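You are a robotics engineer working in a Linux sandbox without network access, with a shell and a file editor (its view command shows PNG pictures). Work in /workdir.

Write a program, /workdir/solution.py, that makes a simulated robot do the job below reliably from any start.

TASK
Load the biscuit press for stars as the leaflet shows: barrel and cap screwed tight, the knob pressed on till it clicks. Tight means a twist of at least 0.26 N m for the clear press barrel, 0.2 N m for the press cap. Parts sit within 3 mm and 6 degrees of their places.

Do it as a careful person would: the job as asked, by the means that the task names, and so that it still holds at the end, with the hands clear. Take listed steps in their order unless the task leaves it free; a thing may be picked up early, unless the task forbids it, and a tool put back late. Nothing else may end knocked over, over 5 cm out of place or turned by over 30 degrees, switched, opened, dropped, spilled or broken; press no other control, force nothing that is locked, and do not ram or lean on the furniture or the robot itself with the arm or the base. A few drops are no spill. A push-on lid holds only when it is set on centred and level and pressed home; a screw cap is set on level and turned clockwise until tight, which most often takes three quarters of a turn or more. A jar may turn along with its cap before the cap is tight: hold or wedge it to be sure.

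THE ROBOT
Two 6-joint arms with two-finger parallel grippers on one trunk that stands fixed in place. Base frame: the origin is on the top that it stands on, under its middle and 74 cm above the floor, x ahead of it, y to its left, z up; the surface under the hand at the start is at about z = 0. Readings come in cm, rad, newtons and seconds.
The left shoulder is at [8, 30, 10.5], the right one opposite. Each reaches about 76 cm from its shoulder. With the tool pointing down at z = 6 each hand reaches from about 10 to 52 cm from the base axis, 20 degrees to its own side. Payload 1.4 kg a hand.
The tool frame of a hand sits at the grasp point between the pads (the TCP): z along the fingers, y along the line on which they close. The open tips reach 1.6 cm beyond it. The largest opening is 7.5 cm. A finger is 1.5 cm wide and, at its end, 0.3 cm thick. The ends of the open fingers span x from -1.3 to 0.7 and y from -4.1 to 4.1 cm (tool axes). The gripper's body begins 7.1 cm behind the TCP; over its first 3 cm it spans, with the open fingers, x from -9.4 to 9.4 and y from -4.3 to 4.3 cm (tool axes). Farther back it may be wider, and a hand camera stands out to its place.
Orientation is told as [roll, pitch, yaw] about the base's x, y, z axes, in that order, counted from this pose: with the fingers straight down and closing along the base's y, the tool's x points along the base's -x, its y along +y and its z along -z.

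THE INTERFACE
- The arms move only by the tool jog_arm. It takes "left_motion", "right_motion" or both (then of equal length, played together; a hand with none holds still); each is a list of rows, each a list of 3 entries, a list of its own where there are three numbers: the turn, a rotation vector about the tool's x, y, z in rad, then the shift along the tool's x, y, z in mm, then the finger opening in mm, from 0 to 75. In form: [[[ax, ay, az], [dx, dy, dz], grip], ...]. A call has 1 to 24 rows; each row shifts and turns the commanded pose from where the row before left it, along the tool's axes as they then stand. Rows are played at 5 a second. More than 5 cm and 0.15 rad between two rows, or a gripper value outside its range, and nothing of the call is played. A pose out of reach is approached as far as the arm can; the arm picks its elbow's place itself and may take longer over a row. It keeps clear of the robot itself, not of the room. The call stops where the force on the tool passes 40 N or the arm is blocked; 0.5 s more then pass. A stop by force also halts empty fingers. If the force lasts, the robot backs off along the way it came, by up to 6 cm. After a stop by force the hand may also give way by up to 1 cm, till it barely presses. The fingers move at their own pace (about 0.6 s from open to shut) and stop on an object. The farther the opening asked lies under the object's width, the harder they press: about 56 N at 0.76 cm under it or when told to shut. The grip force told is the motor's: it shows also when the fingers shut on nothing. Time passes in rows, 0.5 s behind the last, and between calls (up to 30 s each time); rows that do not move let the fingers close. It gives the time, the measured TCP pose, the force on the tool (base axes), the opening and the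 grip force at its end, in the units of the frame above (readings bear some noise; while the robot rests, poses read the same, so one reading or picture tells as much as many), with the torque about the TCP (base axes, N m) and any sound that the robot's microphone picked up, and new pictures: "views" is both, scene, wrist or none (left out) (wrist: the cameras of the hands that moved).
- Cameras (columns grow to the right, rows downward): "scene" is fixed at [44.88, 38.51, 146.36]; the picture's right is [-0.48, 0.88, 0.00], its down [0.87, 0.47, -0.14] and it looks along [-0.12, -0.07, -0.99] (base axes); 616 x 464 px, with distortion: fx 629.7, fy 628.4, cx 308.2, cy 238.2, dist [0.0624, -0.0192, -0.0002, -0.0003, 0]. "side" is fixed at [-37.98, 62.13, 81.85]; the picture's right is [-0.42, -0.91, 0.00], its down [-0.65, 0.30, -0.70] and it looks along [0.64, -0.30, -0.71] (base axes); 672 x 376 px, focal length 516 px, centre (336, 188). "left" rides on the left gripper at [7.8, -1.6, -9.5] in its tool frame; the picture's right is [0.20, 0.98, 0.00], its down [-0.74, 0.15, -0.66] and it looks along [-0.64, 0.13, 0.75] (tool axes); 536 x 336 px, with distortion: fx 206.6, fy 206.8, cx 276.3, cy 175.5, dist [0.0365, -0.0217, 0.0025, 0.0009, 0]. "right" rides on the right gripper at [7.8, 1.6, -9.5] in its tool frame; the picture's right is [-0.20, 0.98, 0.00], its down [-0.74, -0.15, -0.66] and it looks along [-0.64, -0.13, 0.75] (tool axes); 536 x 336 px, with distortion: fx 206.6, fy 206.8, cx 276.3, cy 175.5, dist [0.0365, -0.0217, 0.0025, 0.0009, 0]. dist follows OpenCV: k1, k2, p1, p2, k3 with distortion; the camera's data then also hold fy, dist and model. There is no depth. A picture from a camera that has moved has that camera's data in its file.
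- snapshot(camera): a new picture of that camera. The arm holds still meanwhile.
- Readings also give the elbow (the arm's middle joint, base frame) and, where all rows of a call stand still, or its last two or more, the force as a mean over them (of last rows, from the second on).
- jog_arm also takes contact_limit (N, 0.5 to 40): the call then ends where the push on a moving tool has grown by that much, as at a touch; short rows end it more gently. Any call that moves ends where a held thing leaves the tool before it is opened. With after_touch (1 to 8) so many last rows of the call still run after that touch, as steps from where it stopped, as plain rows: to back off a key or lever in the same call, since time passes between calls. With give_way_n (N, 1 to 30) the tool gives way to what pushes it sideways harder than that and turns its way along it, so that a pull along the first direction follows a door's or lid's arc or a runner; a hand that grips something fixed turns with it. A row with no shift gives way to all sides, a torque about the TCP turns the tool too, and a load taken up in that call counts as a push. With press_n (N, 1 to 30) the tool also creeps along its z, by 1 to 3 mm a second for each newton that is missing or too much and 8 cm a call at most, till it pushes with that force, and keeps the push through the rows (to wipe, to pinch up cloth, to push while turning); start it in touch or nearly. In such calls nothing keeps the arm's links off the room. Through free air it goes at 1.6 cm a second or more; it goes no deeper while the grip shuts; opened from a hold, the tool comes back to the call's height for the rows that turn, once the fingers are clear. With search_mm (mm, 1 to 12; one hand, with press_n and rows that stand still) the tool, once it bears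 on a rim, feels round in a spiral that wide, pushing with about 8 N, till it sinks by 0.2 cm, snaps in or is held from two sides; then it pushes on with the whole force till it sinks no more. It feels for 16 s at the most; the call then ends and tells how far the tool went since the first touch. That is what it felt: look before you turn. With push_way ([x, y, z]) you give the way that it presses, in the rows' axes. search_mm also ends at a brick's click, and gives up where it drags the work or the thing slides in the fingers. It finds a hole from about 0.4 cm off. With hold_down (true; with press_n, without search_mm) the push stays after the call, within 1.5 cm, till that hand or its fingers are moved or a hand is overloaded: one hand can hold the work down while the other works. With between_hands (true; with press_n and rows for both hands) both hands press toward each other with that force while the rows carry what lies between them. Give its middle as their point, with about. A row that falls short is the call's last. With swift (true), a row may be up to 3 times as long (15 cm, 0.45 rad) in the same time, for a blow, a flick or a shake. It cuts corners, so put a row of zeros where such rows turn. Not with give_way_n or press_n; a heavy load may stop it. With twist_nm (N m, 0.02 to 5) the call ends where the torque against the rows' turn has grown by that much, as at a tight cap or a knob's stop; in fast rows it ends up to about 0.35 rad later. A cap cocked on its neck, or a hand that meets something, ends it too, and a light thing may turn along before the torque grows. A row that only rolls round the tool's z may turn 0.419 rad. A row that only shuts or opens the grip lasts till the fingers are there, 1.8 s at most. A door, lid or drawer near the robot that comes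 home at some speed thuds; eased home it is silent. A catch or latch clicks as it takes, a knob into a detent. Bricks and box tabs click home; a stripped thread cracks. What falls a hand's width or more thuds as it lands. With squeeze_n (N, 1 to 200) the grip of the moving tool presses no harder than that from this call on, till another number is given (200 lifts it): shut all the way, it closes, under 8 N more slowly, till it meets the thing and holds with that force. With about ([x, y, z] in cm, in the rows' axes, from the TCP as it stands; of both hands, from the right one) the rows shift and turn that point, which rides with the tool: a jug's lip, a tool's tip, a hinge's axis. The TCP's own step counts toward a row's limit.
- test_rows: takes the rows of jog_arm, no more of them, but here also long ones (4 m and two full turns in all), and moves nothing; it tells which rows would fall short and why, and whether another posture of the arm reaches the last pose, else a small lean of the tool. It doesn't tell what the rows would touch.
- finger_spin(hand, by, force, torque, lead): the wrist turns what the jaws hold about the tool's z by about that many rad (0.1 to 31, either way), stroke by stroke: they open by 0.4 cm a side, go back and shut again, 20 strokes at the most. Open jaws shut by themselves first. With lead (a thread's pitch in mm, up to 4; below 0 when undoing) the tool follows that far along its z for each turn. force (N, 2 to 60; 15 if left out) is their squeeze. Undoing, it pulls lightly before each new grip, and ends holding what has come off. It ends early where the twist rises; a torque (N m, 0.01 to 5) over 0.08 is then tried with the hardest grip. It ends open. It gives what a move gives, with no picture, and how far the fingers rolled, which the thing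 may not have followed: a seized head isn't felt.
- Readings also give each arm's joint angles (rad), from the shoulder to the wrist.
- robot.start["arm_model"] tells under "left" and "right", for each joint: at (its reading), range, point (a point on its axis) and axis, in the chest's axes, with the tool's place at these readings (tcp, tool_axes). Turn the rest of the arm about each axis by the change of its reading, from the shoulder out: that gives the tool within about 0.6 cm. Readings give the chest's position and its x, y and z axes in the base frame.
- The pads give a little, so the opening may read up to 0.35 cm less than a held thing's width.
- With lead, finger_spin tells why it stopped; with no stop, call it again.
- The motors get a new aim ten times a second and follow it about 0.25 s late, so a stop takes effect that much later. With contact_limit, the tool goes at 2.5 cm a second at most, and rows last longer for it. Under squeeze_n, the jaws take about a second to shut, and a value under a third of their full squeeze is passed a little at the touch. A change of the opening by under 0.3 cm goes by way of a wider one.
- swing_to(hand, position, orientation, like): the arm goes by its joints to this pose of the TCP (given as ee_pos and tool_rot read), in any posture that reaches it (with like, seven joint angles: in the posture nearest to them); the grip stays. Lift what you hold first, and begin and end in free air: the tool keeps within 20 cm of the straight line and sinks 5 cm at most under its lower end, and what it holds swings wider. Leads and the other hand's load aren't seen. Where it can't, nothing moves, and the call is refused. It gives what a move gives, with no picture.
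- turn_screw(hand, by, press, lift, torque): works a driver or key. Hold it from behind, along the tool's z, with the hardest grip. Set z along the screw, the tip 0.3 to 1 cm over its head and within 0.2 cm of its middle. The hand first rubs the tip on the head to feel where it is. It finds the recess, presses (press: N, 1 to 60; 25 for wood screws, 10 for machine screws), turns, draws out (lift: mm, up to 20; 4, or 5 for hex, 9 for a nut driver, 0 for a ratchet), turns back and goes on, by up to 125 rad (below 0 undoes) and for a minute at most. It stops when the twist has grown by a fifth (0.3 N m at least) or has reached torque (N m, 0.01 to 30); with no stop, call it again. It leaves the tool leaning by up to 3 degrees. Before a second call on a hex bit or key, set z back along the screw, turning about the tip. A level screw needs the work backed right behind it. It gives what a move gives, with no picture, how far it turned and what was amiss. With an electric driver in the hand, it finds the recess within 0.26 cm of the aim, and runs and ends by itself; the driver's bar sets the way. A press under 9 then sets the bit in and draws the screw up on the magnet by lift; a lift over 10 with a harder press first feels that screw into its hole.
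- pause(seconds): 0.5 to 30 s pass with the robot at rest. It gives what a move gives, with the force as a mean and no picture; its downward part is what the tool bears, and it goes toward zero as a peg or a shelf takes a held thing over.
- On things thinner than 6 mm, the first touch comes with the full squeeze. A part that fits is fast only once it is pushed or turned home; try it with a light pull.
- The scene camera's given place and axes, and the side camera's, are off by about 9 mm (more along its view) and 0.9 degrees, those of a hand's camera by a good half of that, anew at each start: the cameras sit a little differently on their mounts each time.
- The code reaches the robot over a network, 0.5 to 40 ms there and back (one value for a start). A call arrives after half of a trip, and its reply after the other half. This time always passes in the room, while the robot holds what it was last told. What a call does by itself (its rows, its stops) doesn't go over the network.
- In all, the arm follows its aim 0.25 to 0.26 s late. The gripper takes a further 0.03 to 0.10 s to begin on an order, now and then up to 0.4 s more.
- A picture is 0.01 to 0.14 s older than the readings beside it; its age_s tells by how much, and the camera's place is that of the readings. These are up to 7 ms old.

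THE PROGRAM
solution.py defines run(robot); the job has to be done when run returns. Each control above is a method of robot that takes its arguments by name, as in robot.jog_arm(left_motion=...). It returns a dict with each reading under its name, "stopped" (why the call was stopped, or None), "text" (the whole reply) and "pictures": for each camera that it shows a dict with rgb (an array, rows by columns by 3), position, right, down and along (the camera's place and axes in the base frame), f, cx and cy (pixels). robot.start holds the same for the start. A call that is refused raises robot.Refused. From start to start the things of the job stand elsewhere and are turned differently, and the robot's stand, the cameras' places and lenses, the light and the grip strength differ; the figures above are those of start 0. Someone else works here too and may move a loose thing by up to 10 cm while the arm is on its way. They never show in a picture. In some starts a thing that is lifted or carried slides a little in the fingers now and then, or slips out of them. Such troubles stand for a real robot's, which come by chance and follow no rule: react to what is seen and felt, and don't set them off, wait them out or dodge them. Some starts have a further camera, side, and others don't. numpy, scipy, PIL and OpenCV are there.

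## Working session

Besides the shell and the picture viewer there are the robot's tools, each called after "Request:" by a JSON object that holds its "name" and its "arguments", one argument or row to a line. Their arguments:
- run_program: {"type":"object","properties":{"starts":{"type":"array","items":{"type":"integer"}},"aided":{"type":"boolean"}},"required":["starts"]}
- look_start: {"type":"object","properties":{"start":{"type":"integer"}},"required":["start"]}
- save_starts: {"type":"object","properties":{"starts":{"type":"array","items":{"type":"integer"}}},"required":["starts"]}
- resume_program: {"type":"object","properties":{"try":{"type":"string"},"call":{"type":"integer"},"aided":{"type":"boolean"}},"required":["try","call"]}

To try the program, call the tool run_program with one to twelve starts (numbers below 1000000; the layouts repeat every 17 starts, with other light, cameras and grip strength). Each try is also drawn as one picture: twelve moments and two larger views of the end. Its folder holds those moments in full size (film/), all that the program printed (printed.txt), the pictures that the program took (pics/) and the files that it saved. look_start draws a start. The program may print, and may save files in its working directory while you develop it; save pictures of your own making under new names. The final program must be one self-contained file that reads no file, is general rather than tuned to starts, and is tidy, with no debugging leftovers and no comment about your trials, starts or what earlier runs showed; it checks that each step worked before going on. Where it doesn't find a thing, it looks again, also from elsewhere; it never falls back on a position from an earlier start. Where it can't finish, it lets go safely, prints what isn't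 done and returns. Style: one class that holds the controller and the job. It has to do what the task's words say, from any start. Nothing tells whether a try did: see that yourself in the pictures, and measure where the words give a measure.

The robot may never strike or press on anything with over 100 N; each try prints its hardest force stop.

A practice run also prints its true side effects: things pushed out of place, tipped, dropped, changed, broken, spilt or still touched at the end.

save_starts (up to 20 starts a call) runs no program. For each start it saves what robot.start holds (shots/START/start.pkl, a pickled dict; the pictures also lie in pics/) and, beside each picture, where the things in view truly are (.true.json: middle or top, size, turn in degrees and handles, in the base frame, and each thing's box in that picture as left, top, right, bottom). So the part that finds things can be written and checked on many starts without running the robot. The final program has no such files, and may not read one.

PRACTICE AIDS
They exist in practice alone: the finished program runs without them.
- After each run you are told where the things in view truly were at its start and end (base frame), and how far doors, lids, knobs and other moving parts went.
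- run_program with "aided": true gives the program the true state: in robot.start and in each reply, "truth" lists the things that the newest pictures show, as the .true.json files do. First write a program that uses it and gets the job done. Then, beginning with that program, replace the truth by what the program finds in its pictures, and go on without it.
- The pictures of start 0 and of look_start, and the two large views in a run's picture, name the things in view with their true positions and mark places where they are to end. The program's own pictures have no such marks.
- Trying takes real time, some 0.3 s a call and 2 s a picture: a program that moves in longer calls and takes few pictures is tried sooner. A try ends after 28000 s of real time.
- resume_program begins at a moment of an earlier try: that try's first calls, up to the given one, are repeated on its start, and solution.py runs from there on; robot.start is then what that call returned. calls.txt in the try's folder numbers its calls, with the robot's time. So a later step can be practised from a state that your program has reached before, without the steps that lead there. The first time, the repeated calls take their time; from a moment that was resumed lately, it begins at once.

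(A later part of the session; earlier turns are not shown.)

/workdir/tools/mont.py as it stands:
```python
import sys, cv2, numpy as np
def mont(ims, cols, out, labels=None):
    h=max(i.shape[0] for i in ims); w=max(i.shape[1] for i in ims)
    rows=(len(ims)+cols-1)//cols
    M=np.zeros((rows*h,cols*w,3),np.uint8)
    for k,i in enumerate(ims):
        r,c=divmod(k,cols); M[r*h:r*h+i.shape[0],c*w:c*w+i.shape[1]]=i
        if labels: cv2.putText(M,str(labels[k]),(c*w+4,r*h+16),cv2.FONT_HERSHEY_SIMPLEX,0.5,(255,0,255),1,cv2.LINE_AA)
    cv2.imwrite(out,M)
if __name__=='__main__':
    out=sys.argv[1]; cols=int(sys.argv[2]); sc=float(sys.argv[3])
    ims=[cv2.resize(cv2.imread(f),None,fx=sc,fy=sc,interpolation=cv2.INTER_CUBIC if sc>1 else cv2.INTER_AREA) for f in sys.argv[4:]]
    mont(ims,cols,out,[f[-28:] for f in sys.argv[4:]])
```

Request:
{"name": "run_program", "arguments": {
  "starts": [300,301,302,303,304,305,306,307,308,309],
  "aided": false
}}

```text
start 300: the program ran to its end; ended at 699 s after 445 calls; force stops 0; side effects: none; picture: runs/043_start300/film.png
truly, at the start (base frame, cm): press foot middle [10.8, 8.9, 1.6], turned 20.0 degrees; star disc middle [52.5, 16.8, 2.0], turned -174.0 degrees; sealing ring middle [51.0, 31.6, 2.0], turned -174.0 degrees; roll of chilled dough middle [62.4, 25.7, 4.5], turned 77.0 degrees; plunger middle [42.2, 25.0, 5.0], turned 47.0 degrees; brass stop sleeve middle [21.8, -0.6, 1.1], turned -58.0 degrees; clear press barrel middle [39.8, 33.9, 5.5], turned -173.0 degrees; press cap middle [28.9, 31.4, 1.4], turned -73.0 degrees; palm knob middle [20.6, 35.1, 1.7], turned 22.0 degrees; clover disc middle [51.8, 24.2, 2.0], turned -174.0 degrees; disc rest middle [52.2, 20.5,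 0.9], turned 96.0 degrees; leaflet middle [48.9, -6.8, 13.3], turned 179.0 degrees; ribbon disc middle [53.3, 9.5, 2.0], turned -174.0 degrees; dough dish middle [63.0, 15.5, 0.5], turned -180.0 degrees
truly, at the end (base frame, cm): press foot middle [28.2, 19.3, 1.6], turned 83.0 degrees; star disc middle [28.3, 19.4, 1.8], turned 15.0 degrees; sealing ring middle [28.2, 19.4, 2.2], turned 20.0 degrees; roll of chilled dough middle [28.2, 19.4, 6.5], turned 21.0 degrees; plunger middle [28.2, 19.4, 15.9], turned 1.0 degrees; brass stop sleeve middle [28.2, 19.4, 16.1], turned -22.0 degrees; clear press barrel middle [28.2, 19.3, 7.9], turned 101.0 degrees; press cap middle [28.2, 19.3, 13.6], turned -150.0 degrees; palm knob middle [28.2, 19.4, 21.0], turned -50.0 degrees; leaflet middle [48.9, -6.9, 13.3], turned 179.0 degrees
Trying the star disc again because the star disc has been moved.
Trying the star disc again because the star disc has been moved.
The barrel is tight, by a twist of 0.59 N m.
The cap is tight, by a twist of 0.67 N m.
The knob has clicked.
The press is loaded for stars.

start 301: the program ran to its end; ended at 626 s after 421 calls; force stops 0; side effects: none; picture: runs/043_start301/film.png
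truly, at the start (base frame, cm): press foot middle [28.3, 36.1, 1.6], turned -152.0 degrees; star disc middle [52.6, 19.9, 2.0], turned -178.0 degrees; sealing ring middle [52.2, 34.7, 2.0], turned -178.0 degrees; roll of chilled dough middle [38.6, 6.7, 4.5], turned 25.0 degrees; plunger middle [19.3, 17.5, 5.0], turned 19.0 degrees; brass stop sleeve middle [43.3, 20.1, 1.1], turned 159.0 degrees; clear press barrel middle [29.8, 19.0, 5.5], turned 101.0 degrees; press cap middle [42.1, 36.1, 1.4], turned -44.0 degrees; palm knob middle [37.0, 22.3, 1.7], turned -93.0 degrees; clover disc middle [52.4, 27.3, 2.0], turned -178.0 degrees; disc rest middle [52.5, 23.6, 0.9], turned 92.0 degrees; leaflet middle [42.3, -10.6, 13.3], turned -180.0 degrees; ribbon disc middle [52.8, 12.5, 2.0], turned -178.0 degrees; dough dish middle [63.0, 15.5, 0.5], turned -180.0 degrees
truly, at the end (base frame, cm): press foot middle [23.4, 12.0, 1.6], turned 78.0 degrees; star disc middle [23.4, 12.0, 1.8], turned -33.0 degrees; sealing ring middle [23.4, 12.1, 2.2], turned -28.0 degrees; roll of chilled dough middle [23.4, 12.2, 6.5], turned 59.0 degrees; plunger middle [23.3, 12.1, 15.9], turned 41.0 degrees; brass stop sleeve middle [23.3, 12.1, 16.1], turned 122.0 degrees; clear press barrel middle [23.4, 12.0, 7.9], turned -8.0 degrees; press cap middle [23.4, 12.0, 13.6], turned -24.0 degrees; palm knob middle [23.3, 12.1, 21.0], turned -124.0 degrees; leaflet middle [42.3, -10.6, 13.3], turned -180.0 degrees
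The barrel is tight, by a twist of 0.60 N m.
The cap is tight, by a twist of 0.60 N m.
The knob has clicked.
The press is loaded for stars.

start 302: the program ran to its end; ended at 656 s after 427 calls; force stops 0; side effects: none; picture: runs/043_start302/film.png
truly, at the start (base frame, cm): press foot middle [43.5, 37.4, 1.6], turned 126.0 degrees; star disc middle [47.9, 11.9, 2.0], turned 166.0 degrees; sealing ring middle [51.3, 26.3, 2.0], turned 166.0 degrees; roll of chilled dough middle [35.3, 10.0, 4.5], turned -169.0 degrees; plunger middle [21.4, 14.2, 5.0], turned 109.0 degrees; brass stop sleeve middle [30.0, 28.6, 1.1], turned 79.0 degrees; clear press barrel middle [30.5, 35.2, 5.5], turned -10.0 degrees; press cap middle [21.5, 32.4, 1.4], turned -164.0 degrees; palm knob middle [33.8, 21.3, 1.7], turned -26.0 degrees; clover disc middle [49.6, 19.1, 2.0], turned 166.0 degrees; disc rest middle [48.7, 15.5, 0.9], turned 76.0 degrees; leaflet middle [30.9, -12.5, 13.3], turned 174.0 degrees; ribbon disc middle [46.1, 4.7, 2.0], turned 166.0 degrees; dough dish middle [63.0, 15.5, 0.5], turned -180.0 degrees
truly, at the end (base frame, cm): press foot middle [21.9, 11.2, 1.6], turned -37.0 degrees; star disc middle [21.9, 11.2, 1.8], turned 165.0 degrees; sealing ring middle [21.9, 11.2, 2.2], turned 128.0 degrees; roll of chilled dough middle [21.9, 11.3, 6.5], turned 128.0 degrees; plunger middle [21.9, 11.3, 15.9], turned 60.0 degrees; brass stop sleeve middle [22.0, 11.4, 16.1], turned 31.0 degrees; clear press barrel middle [21.9, 11.2, 7.9], turned -88.0 degrees; press cap middle [21.9, 11.2, 13.6], turned 57.0 degrees; palm knob middle [21.9, 11.3, 21.0], turned -56.0 degrees; leaflet middle [30.9, -12.5, 13.3], turned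 174.0 degrees; ribbon disc middle [46.1, 4.7, 2.0], turned 166.0 degrees
The barrel is tight, by a twist of 0.58 N m.
The cap is tight, by a twist of 0.64 N m.
The knob has clicked.
The press is loaded for stars.

start 303: the program ran to its end; ended at 669 s after 446 calls; force stops 0; side effects: none; picture: runs/043_start303/film.png
truly, at the start (base frame, cm): press foot middle [24.5, 33.4, 1.6], turned 152.0 degrees; star disc middle [52.7, 18.8, 2.0], turned -178.0 degrees; sealing ring middle [52.1, 33.6, 2.0], turned -178.0 degrees; roll of chilled dough middle [67.3, 26.2, 4.5], turned -170.0 degrees; plunger middle [26.0, 17.7, 5.0], turned 12.0 degrees; brass stop sleeve middle [35.9, 35.3, 1.1], turned 103.0 degrees; clear press barrel middle [27.5, 6.5, 5.5], turned -37.0 degrees; press cap middle [37.0, 25.0, 1.4], turned 4.0 degrees; palm knob middle [14.2, 22.1, 1.7], turned -71.0 degrees; clover disc middle [52.4, 26.2, 2.0], turned -178.0 degrees; disc rest middle [52.6, 22.5, 0.9], turned 92.0 degrees; leaflet middle [32.9, -10.2, 13.3], turned 176.0 degrees; ribbon disc middle [53.0, 11.4, 2.0], turned -178.0 degrees; dough dish middle [63.0, 15.5, 0.5], turned -180.0 degrees
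truly, at the end (base frame, cm): press foot middle [27.9, 19.8, 1.6], turned 57.0 degrees; star disc middle [27.8, 19.9, 1.8], turned 8.0 degrees; sealing ring middle [27.9, 19.8, 2.2], turned -177.0 degrees; roll of chilled dough middle [27.9, 19.9, 6.5], turned 99.0 degrees; plunger middle [27.8, 19.9, 15.9], turned -82.0 degrees; brass stop sleeve middle [27.9, 19.9, 16.1], turned 68.0 degrees; clear press barrel middle [27.9, 19.8, 7.9], turned -112.0 degrees; press cap middle [27.9, 19.8, 13.6], turned -102.0 degrees; palm knob middle [27.8, 19.9, 21.0], turned -83.0 degrees; leaflet middle [32.9, -10.2, 13.3], turned 176.0 degrees
The barrel is tight, by a twist of 0.56 N m.
The cap is tight, by a twist of 0.59 N m.
The knob has clicked.
The press is loaded for stars.

start 304: the program ran to its end; ended at 671 s after 444 calls; force stops 0; side effects: none; picture: runs/043_start304/film.png
truly, at the start (base frame, cm): press foot middle [26.1, 12.3, 1.6], turned -85.0 degrees; star disc middle [51.5, 17.3, 2.0], turned -180.0 degrees; sealing ring middle [51.5, 32.1, 2.0], turned 180.0 degrees; roll of chilled dough middle [62.6, 38.3, 4.5], turned -43.0 degrees; plunger middle [29.4, 20.2, 5.0], turned 0.0 degrees; brass stop sleeve middle [20.0, 22.2, 1.1], turned -112.0 degrees; clear press barrel middle [36.7, 24.3, 5.5], turned -96.0 degrees; press cap middle [6.0, 13.3, 1.4], turned -85.0 degrees; palm knob middle [40.3, 15.0, 1.7], turned 90.0 degrees; clover disc middle [51.5, 24.7, 2.0], turned -180.0 degrees; disc rest middle [51.5, 21.0, 0.9], turned 90.0 degrees; leaflet middle [28.3, -9.3, 13.3], turned -172.0 degrees; ribbon disc middle [51.5, 9.9, 2.0], turned -180.0 degrees; dough dish middle [63.0, 15.5, 0.5], turned -180.0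 degrees
truly, at the end (base frame, cm): press foot middle [32.0, 31.9, 1.6], turned -19.0 degrees; star disc middle [32.0, 31.9, 1.8], turned 100.0 degrees; roll of chilled dough middle [31.8, 31.9, 6.5], turned -71.0 degrees; plunger middle [31.9, 31.9, 15.9], turned 3.0 degrees; brass stop sleeve middle [31.9, 31.9, 16.1], turned -69.0 degrees; clear press barrel middle [32.0, 31.9, 7.9], turned -91.0 degrees; press cap middle [32.0, 31.9, 13.6], turned -52.0 degrees; palm knob middle [31.9, 31.9, 21.0], turned 120.0 degrees; leaflet middle [28.3, -9.3, 13.3], turned -172.0 degrees
The barrel is tight, by a twist of 0.57 N m.
The cap is tight, by a twist of 0.57 N m.
Trying the sleeve again because the sleeve is not where it was.
The knob has clicked.
The press is loaded for stars.

start 305: the program ran to its end; ended at 683 s after 447 calls; force stops 0; side effects: none; picture: runs/043_start305/film.png
truly, at the start (base frame, cm): press foot middle [42.4, 29.5, 1.6], turned 9.0 degrees; star disc middle [52.2, 14.3, 2.0], turned -180.0 degrees; sealing ring middle [52.1, 29.1, 2.0], turned -180.0 degrees; roll of chilled dough middle [65.3, 25.6, 4.5], turned 91.0 degrees; plunger middle [24.5, 6.4, 5.0], turned -154.0 degrees; brass stop sleeve middle [30.3, 12.9, 1.1], turned 136.0 degrees; clear press barrel middle [39.1, 19.5, 5.5], turned 172.0 degrees; press cap middle [20.1, 23.0, 1.4], turned -160.0 degrees; palm knob middle [42.9, 8.4, 1.7], turned 88.0 degrees; leaflet middle [39.0, -14.7, 13.3], turned -174.0 degrees; clover disc middle [52.2, 21.7, 2.0], turned -180.0 degrees; disc rest middle [52.2, 18.0, 0.9], turned 90.0 degrees; ribbon disc middle [52.3, 6.9, 2.0], turned -180.0 degrees; dough dish middle [63.0, 10.5, 0.5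], turned -180.0 degrees
truly, at the end (base frame, cm): press foot middle [32.0, 32.0, 1.6], turned 66.0 degrees; star disc middle [31.9, 32.0, 1.8], turned -50.0 degrees; sealing ring middle [31.9, 32.0, 2.2], turned -169.0 degrees; roll of chilled dough middle [31.9, 32.0, 6.5], turned 134.0 degrees; plunger middle [32.0, 32.0, 15.9], turned -87.0 degrees; brass stop sleeve middle [32.0, 32.0, 16.1], turned 172.0 degrees; clear press barrel middle [32.0, 32.0, 7.9], turned -109.0 degrees; press cap middle [32.0, 32.0, 13.6], turned -12.0 degrees; palm knob middle [32.0, 32.0, 21.0], turned 105.0 degrees; leaflet middle [39.0, -14.7, 13.3], turned -174.0 degrees
The barrel is tight, by a twist of 0.57 N m.
The cap is tight, by a twist of 0.68 N m.
Trying the knob again because the knob is not where it was.
The knob has clicked.
The press is loaded for stars.

start 306: the program ran to its end; ended at 1454 s after 842 calls; force stops 0; side effects: none; picture: runs/043_start306/film.png
truly, at the start (base frame, cm): press foot middle [26.4, 36.1, 1.6], turned 14.0 degrees; star disc middle [47.5, 19.7, 2.0], turned 177.0 degrees; sealing ring middle [48.4, 34.5, 2.0], turned 177.0 degrees; roll of chilled dough middle [34.8, 15.5, 4.5], turned -32.0 degrees; plunger middle [27.8, 16.4, 5.0], turned 177.0 degrees; brass stop sleeve middle [10.4, 14.2, 1.1], turned -22.0 degrees; clear press barrel middle [-5.9, 12.7, 2.5], turned 130.0 degrees; press cap middle [37.8, 39.5, 1.4], turned 106.0 degrees; palm knob middle [20.7, 12.6, 1.7], turned 85.0 degrees; clover disc middle [47.9, 27.1, 2.0], turned 177.0 degrees; disc rest middle [47.7, 23.4, 0.9], turned 87.0 degrees; ribbon disc middle [47.1, 12.3, 2.0], turned 177.0 degrees; dough dish middle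 [58.0, 15.5, 0.5], turned -180.0 degrees; leaflet middle [27.4, -7.1, 13.3], turned 177.0 degrees
truly, at the end (base frame, cm): press foot middle [30.1, 31.8, 1.6], turned 173.0 degrees; star disc middle [30.0, 31.8, 1.8], turned 55.0 degrees; sealing ring middle [30.0, 31.8, 2.2], turned -49.0 degrees; roll of chilled dough middle [30.0, 31.8, 6.5], turned 122.0 degrees; plunger middle [30.1, 31.8, 15.9], turned -22.0 degrees; brass stop sleeve middle [30.1, 31.8, 16.1], turned 26.0 degrees; clear press barrel middle [30.1, 31.8, 7.9], turned 72.0 degrees; press cap middle [30.1, 31.8, 13.6], turned -131.0 degrees; palm knob middle [25.2, 15.5, 1.8], turned 55.0 degrees; leaflet middle [27.5, -7.3, 13.3], turned 177.0 degrees; ribbon disc middle [47.2, 12.4, 2.0], turned 177.0 degrees
Trying the ring again because the ring does not lie flat in the foot.
The barrel is tight, by a twist of 0.62 N m.
Trying the cap again because the foot slipped out of the fingers.
The cap is tight, by a twist of 0.63 N m.
Trying the knob again because the knob slipped out of the fingers.
Trying the knob again because the knob slipped out of the fingers.
Trying the knob again because the knob is not where it was.
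Trying the knob again because the knob is not where it was.
Trying the knob again because the knob is not where it was.
Trying the knob again because the knob is not where it was.
Trying the knob again because the knob does not fit on the plunger.
Stopped because the knob does not fit on the plunger. Not done: knob.

start 307: the program ran to its end; ended at 677 s after 440 calls; force stops 0; side effects: none; picture: runs/043_start307/film.png
truly, at the start (base frame, cm): press foot middle [36.0, 27.3, 1.6], turned -130.0 degrees; star disc middle [50.0, 19.6, 2.0], turned 178.0 degrees; sealing ring middle [50.5, 34.3, 2.0], turned 178.0 degrees; roll of chilled dough middle [66.8, 1.9, 4.5], turned -164.0 degrees; plunger middle [24.8, 30.7, 5.0], turned -170.0 degrees; brass stop sleeve middle [33.3, 35.7, 1.1], turned -46.0 degrees; clear press barrel middle [21.7, 22.5, 5.5], turned -151.0 degrees; press cap middle [33.5, 8.9, 1.4], turned 53.0 degrees; palm knob middle [12.4, 18.6, 1.7], turned -52.0 degrees; clover disc middle [50.3, 26.9, 2.0], turned 178.0 degrees; disc rest middle [50.2, 23.3, 0.9], turned 88.0 degrees; leaflet middle [39.8, -13.1, 13.3], turned -168.0 degrees; ribbon disc middle [49.8, 12.2, 2.0], turned 178.0 degrees; dough dish middle [63.0, 15.5, 0.5], turned -180.0 degrees
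truly, at the end (base frame, cm): press foot middle [28.6, 19.1, 1.6], turned -146.0 degrees; star disc middle [28.6, 19.0, 1.8], turned -96.0 degrees; sealing ring middle [28.6, 19.0, 2.2], turned 164.0 degrees; roll of chilled dough middle [28.5, 19.1, 6.5], turned -95.0 degrees; plunger middle [28.5, 19.1, 15.9], turned -144.0 degrees; brass stop sleeve middle [28.5, 19.1, 16.1], turned -82.0 degrees; clear press barrel middle [28.6, 19.1, 7.9], turned -111.0 degrees; press cap middle [28.6, 19.1, 13.6], turned 143.0 degrees; palm knob middle [28.5, 19.1, 21.0], turned -87.0 degrees; leaflet middle [39.8, -13.1, 13.3], turned -168.0 degrees; ribbon disc middle [49.7, 12.1, 2.0], turned 178.0 degrees
The barrel is tight, by a twist of 0.61 N m.
The cap is tight, by a twist of 0.60 N m.
Trying the knob again because the knob is not where it was.
The knob has clicked.
The press is loaded for stars.

start 308: the program ran to its end; ended at 679 s after 450 calls; force stops 0; side effects: none; picture: runs/043_start308/film.png
truly, at the start (base frame, cm): press foot middle [34.9, 27.2, 1.6], turned 87.0 degrees; star disc middle [50.5, 20.2, 2.0], turned 177.0 degrees; sealing ring middle [51.2, 35.0, 2.0], turned 177.0 degrees; roll of chilled dough middle [67.6, 6.9, 4.5], turned 87.0 degrees; plunger middle [16.2, 17.6, 5.0], turned 37.0 degrees; brass stop sleeve middle [26.8, 31.3, 1.1], turned 95.0 degrees; clear press barrel middle [31.7, 16.3, 5.5], turned -22.0 degrees; press cap middle [20.6, 38.2, 1.4], turned 57.0 degrees; palm knob middle [26.0, 8.0, 1.7], turned -10.0 degrees; clover disc middle [50.8, 27.6, 2.0], turned 177.0 degrees; disc rest middle [50.7, 23.9, 0.9], turned 87.0 degrees; leaflet middle [33.2, -10.0, 13.3], turned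 -170.0 degrees; ribbon disc middle [50.2, 12.8, 2.0], turned 177.0 degrees; dough dish middle [63.0, 15.5, 0.5], turned -180.0 degrees
truly, at the end (base frame, cm): press foot middle [29.2, 19.0, 1.6], turned -24.0 degrees; star disc middle [29.2, 19.0, 1.8], turned 156.0 degrees; sealing ring middle [29.2, 19.0, 2.2], turned -8.0 degrees; roll of chilled dough middle [29.1, 19.0, 6.5], turned 106.0 degrees; plunger middle [29.2, 19.0, 15.9], turned 70.0 degrees; brass stop sleeve middle [29.2, 19.0, 16.1], turned 46.0 degrees; clear press barrel middle [29.2, 19.0, 7.9], turned -119.0 degrees; press cap middle [29.2, 19.0, 13.6], turned -1.0 degrees; palm knob middle [29.2, 19.0, 21.0], turned -6.0 degrees; leaflet middle [33.2, -10.0, 13.3], turned -170.0 degrees
The barrel is tight, by a twist of 0.58 N m.
The cap is tight, by a twist of 0.69 N m.
Trying the knob again because the knob slipped out of the fingers.
The knob has clicked.
The press is loaded for stars.

start 309: the program ran to its end; ended at 716 s after 460 calls; force stops 0; side effects: none; picture: runs/043_start309/film.png
truly, at the start (base frame, cm): press foot middle [30.0, 12.9, 1.6], turned -160.0 degrees; star disc middle [50.6, 18.0, 2.0], turned 175.0 degrees; sealing ring middle [51.9, 32.7, 2.0], turned 175.0 degrees; roll of chilled dough middle [60.0, 32.7, 4.5], turned 75.0 degrees; plunger middle [18.0, 36.5, 5.0], turned 176.0 degrees; brass stop sleeve middle [15.1, 22.8, 1.1], turned -166.0 degrees; clear press barrel middle [35.5, 30.4, 5.5], turned -6.0 degrees; press cap middle [7.6, 16.1, 1.4], turned 8.0 degrees; palm knob middle [21.6, 28.2, 1.7], turned -177.0 degrees; clover disc middle [51.2, 25.4, 2.0], turned 175.0 degrees; disc rest middle [50.9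, 21.7, 0.9], turned 85.0 degrees; leaflet middle [44.6, -9.7, 13.3], turned -170.0 degrees; ribbon disc middle [49.9, 10.6, 2.0], turned 175.0 degrees; dough dish middle [63.0, 15.5, 0.5], turned -180.0 degrees
truly, at the end (base frame, cm): press foot middle [29.0, 19.3, 1.6], turned -131.0 degrees; star disc middle [29.1, 19.4, 1.8], turned -104.0 degrees; sealing ring middle [29.1, 19.3, 2.2], turned 54.0 degrees; roll of chilled dough middle [29.0, 19.4, 6.5], turned 101.0 degrees; plunger middle [29.0, 19.4, 15.9], turned 150.0 degrees; brass stop sleeve middle [29.0, 19.4, 16.1], turned -98.0 degrees; clear press barrel middle [29.0, 19.3, 7.9], turned -28.0 degrees; press cap middle [29.0, 19.3, 13.6], turned 108.0 degrees; palm knob middle [29.0, 19.4, 21.0], turned -147.0 degrees; leaflet middle [44.6, -9.7, 13.3], turned -170.0 degrees
The barrel is tight, by a twist of 0.60 N m.
The cap is tight, by a twist of 0.58 N m.
Trying the sleeve again because the sleeve slipped out of the fingers.
The knob has clicked.
The press is loaded for stars.
```

```bash
cd /workdir && cp solution.py /tmp/final_v2.py && rm -rf /tmp/src_v7 && cp -r src /tmp/src_v7 && ls runs/043_start304 runs/043_start304/film && cat runs/043_start304/printed.txt && ls runs/043_start306/pics | wc -l && tail -5 runs/043_start306/calls.txt | cut -c1-300; cat tools/raw.py
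```

```text
runs/043_start304:
calls.txt
film
film.png
pics
printed.txt
solution.py

runs/043_start304/film:
00_0s.png
01_27s.png
02_79s.png
03_102s.png
04_133s.png
05_173s.png
06_228s.png
07_294s.png
08_364s.png
09_456s.png
10_570s.png
11_671s.png
The barrel is tight, by a twist of 0.57 N m.
The cap is tight, by a twist of 0.57 N m.
Trying the sleeve again because the sleeve is not where it was.
The knob has clicked.
The press is loaded for stars.
688
838 1448.4 s jog_arm
839 1449.8 s jog_arm
840 1450.9 s jog_arm
841 1451.9 s jog_arm
842 1453.9 s jog_arm
# raw.py RUN a b cols scale: the saved pictures a..b
import sys,glob,cv2,os; sys.path.insert(0,'/workdir/tools')
from mont import mont
fs=[f for f in sorted(glob.glob(sys.argv[1]+'/pics/*_left.png')) if int(sys.argv[2])<=int(os.path.basename(f)[:3])<=int(sys.argv[3])]
k=float(sys.argv[5])
mont([cv2.resize(cv2.imread(f),None,fx=k,fy=k,interpolation=cv2.INTER_AREA if k<1 else cv2.INTER_CUBIC) for f in fs],int(sys.argv[4]),'/workdir/out/m.png',[os.path.basename(f)[:3] for f in fs])
```

View /workdir/runs/043_start304/film.png

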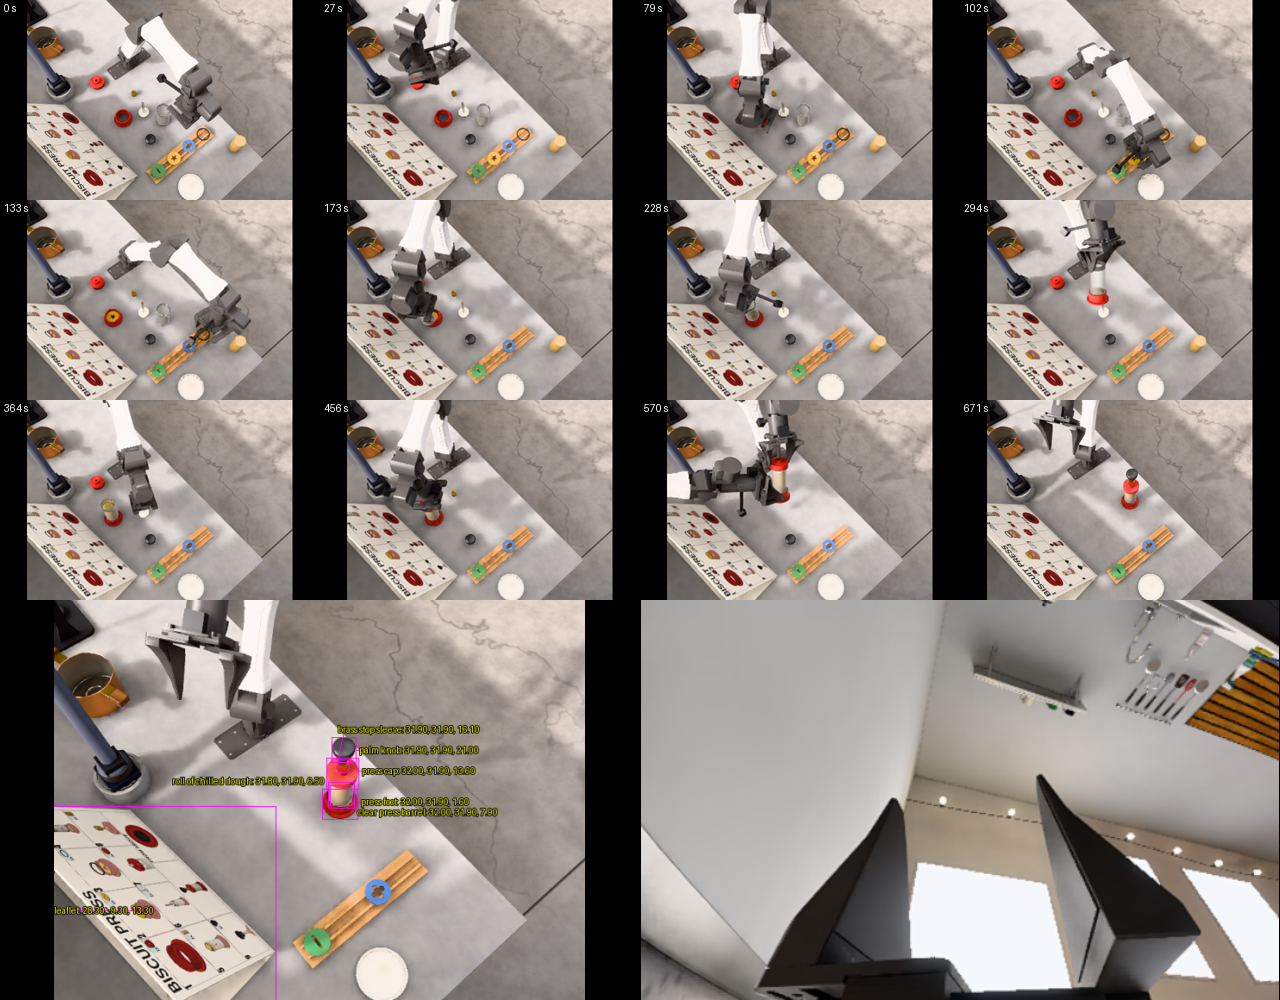

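View /workdir/runs/043_start306/film.png

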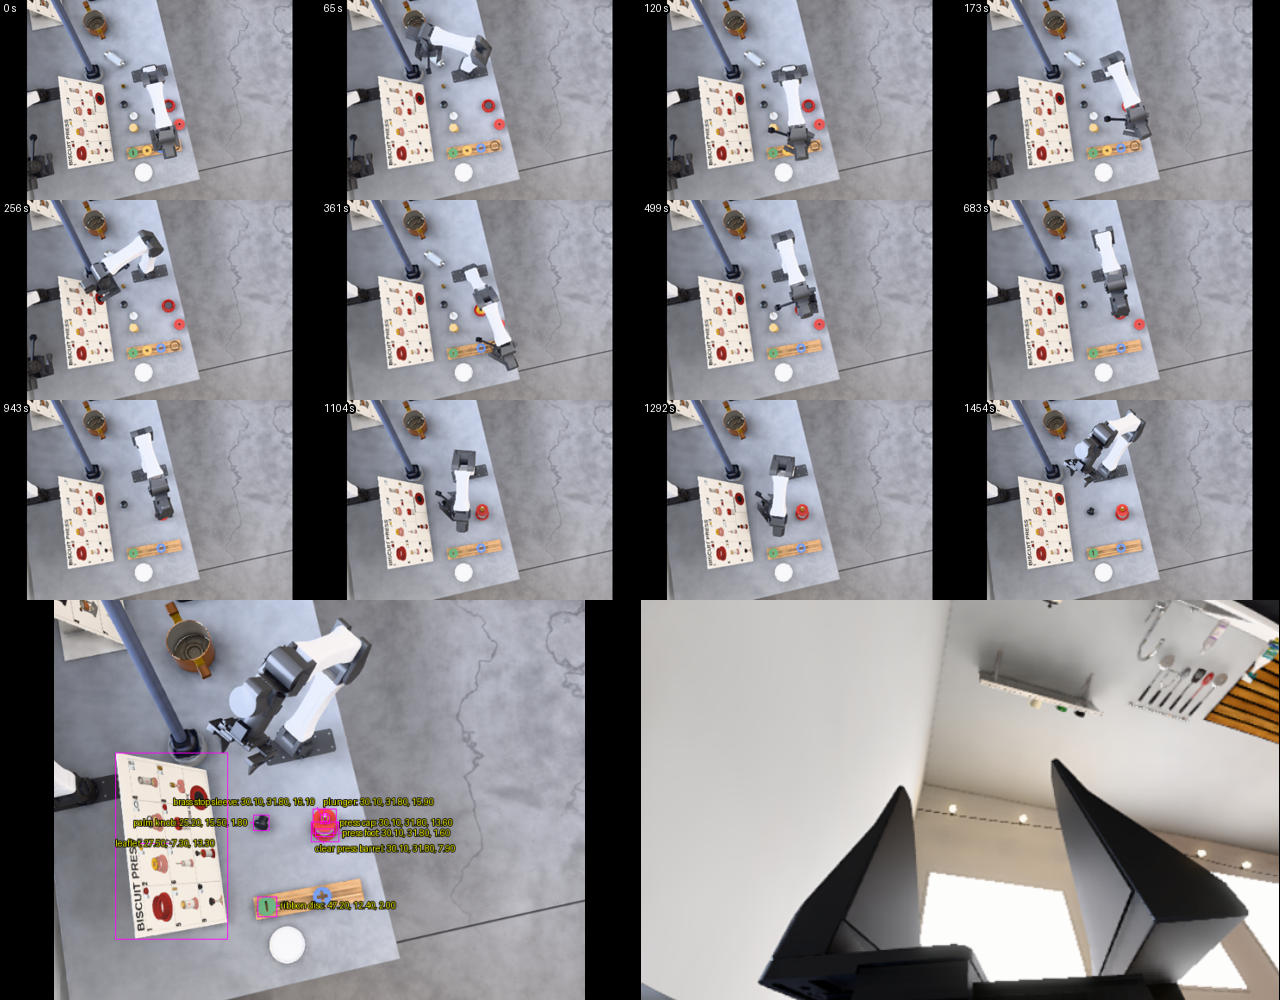

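```bash
cd /workdir && awk '$2>135 && $2<175' runs/043_start304/calls.txt | awk '{printf "%s:%s:%s ", $1,$2,$4}'; echo; ls runs/043_start304/pics | head -5; ls runs/043_start304/pics | grep left.png | awk -F_ '{printf "%s ", $1}' | cut -c1-900; echo; cat runs/043_start304/pics/$(ls runs/043_start304/pics | grep left.json | sed -n 60p)
```

```text
74:137.1:jog_arm 75:138.3:jog_arm 76:138.7:test_rows 77:143.5:jog_arm 78:145.4:jog_arm 79:146.4:jog_arm 80:147.2:jog_arm 81:147.9:jog_arm 82:148.7:jog_arm 83:149.4:jog_arm 84:150.1:jog_arm 85:150.9:jog_arm 86:151.6:jog_arm 87:151.7:snapshot 88:152.7:jog_arm 89:153.4:jog_arm 90:154.2:jog_arm 91:154.9:jog_arm 92:155.0:snapshot 93:156.2:jog_arm 94:157.1:jog_arm 95:158.5:jog_arm 96:159.0:test_rows 97:161.5:jog_arm 98:162.9:jog_arm 99:164.6:jog_arm 100:165.5:jog_arm 101:166.2:jog_arm 102:167.7:jog_arm 103:169.0:jog_arm 104:169.3:test_rows 105:172.8:jog_arm 106:174.6:jog_arm 
000_left.json
000_left.png
000_right.json
000_right.png
000_scene.json
000 002 003 004 006 007 008 009 011 012 013 015 016 017 019 020 029 031 032 042 045 046 050 052 054 055 062 064 066 070 075 077 079 081 091 093 095 105 110 113 115 117 118 122 124 126 128 130 132 133 138 141 149 151 162 164 172 174 184 187 193 196 197 198 215 217 218 221 223 225 227 230 233 234 242 244 245 247 249 250 251 256 258 259 263 265 266 268 270 272 276 280 282 283 292 294 295 300 304 306 310 313 320 322 331 333 343 345 358 361 368 370 379 382 383 384 407 409 410 413 415 416 418 420 422 425 426 430 436 438 439 446 448 449 451 454 455 460 466 468 469 476 478 480 484 

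{"position": [19.71, -0.03, 20.3], "right": [-0.9299, 0.367, -0.0238], "down": [0.1854, 0.5233, 0.8317], "along": [0.3177, 0.7691, -0.5546], "f": 206.6, "cx": 276.3, "cy": 175.5, "fy": 206.8, "dist": [0.0365, -0.0217, 0.0025, 0.0009, 0], "model": "radial", "age_s": 0.038}
```

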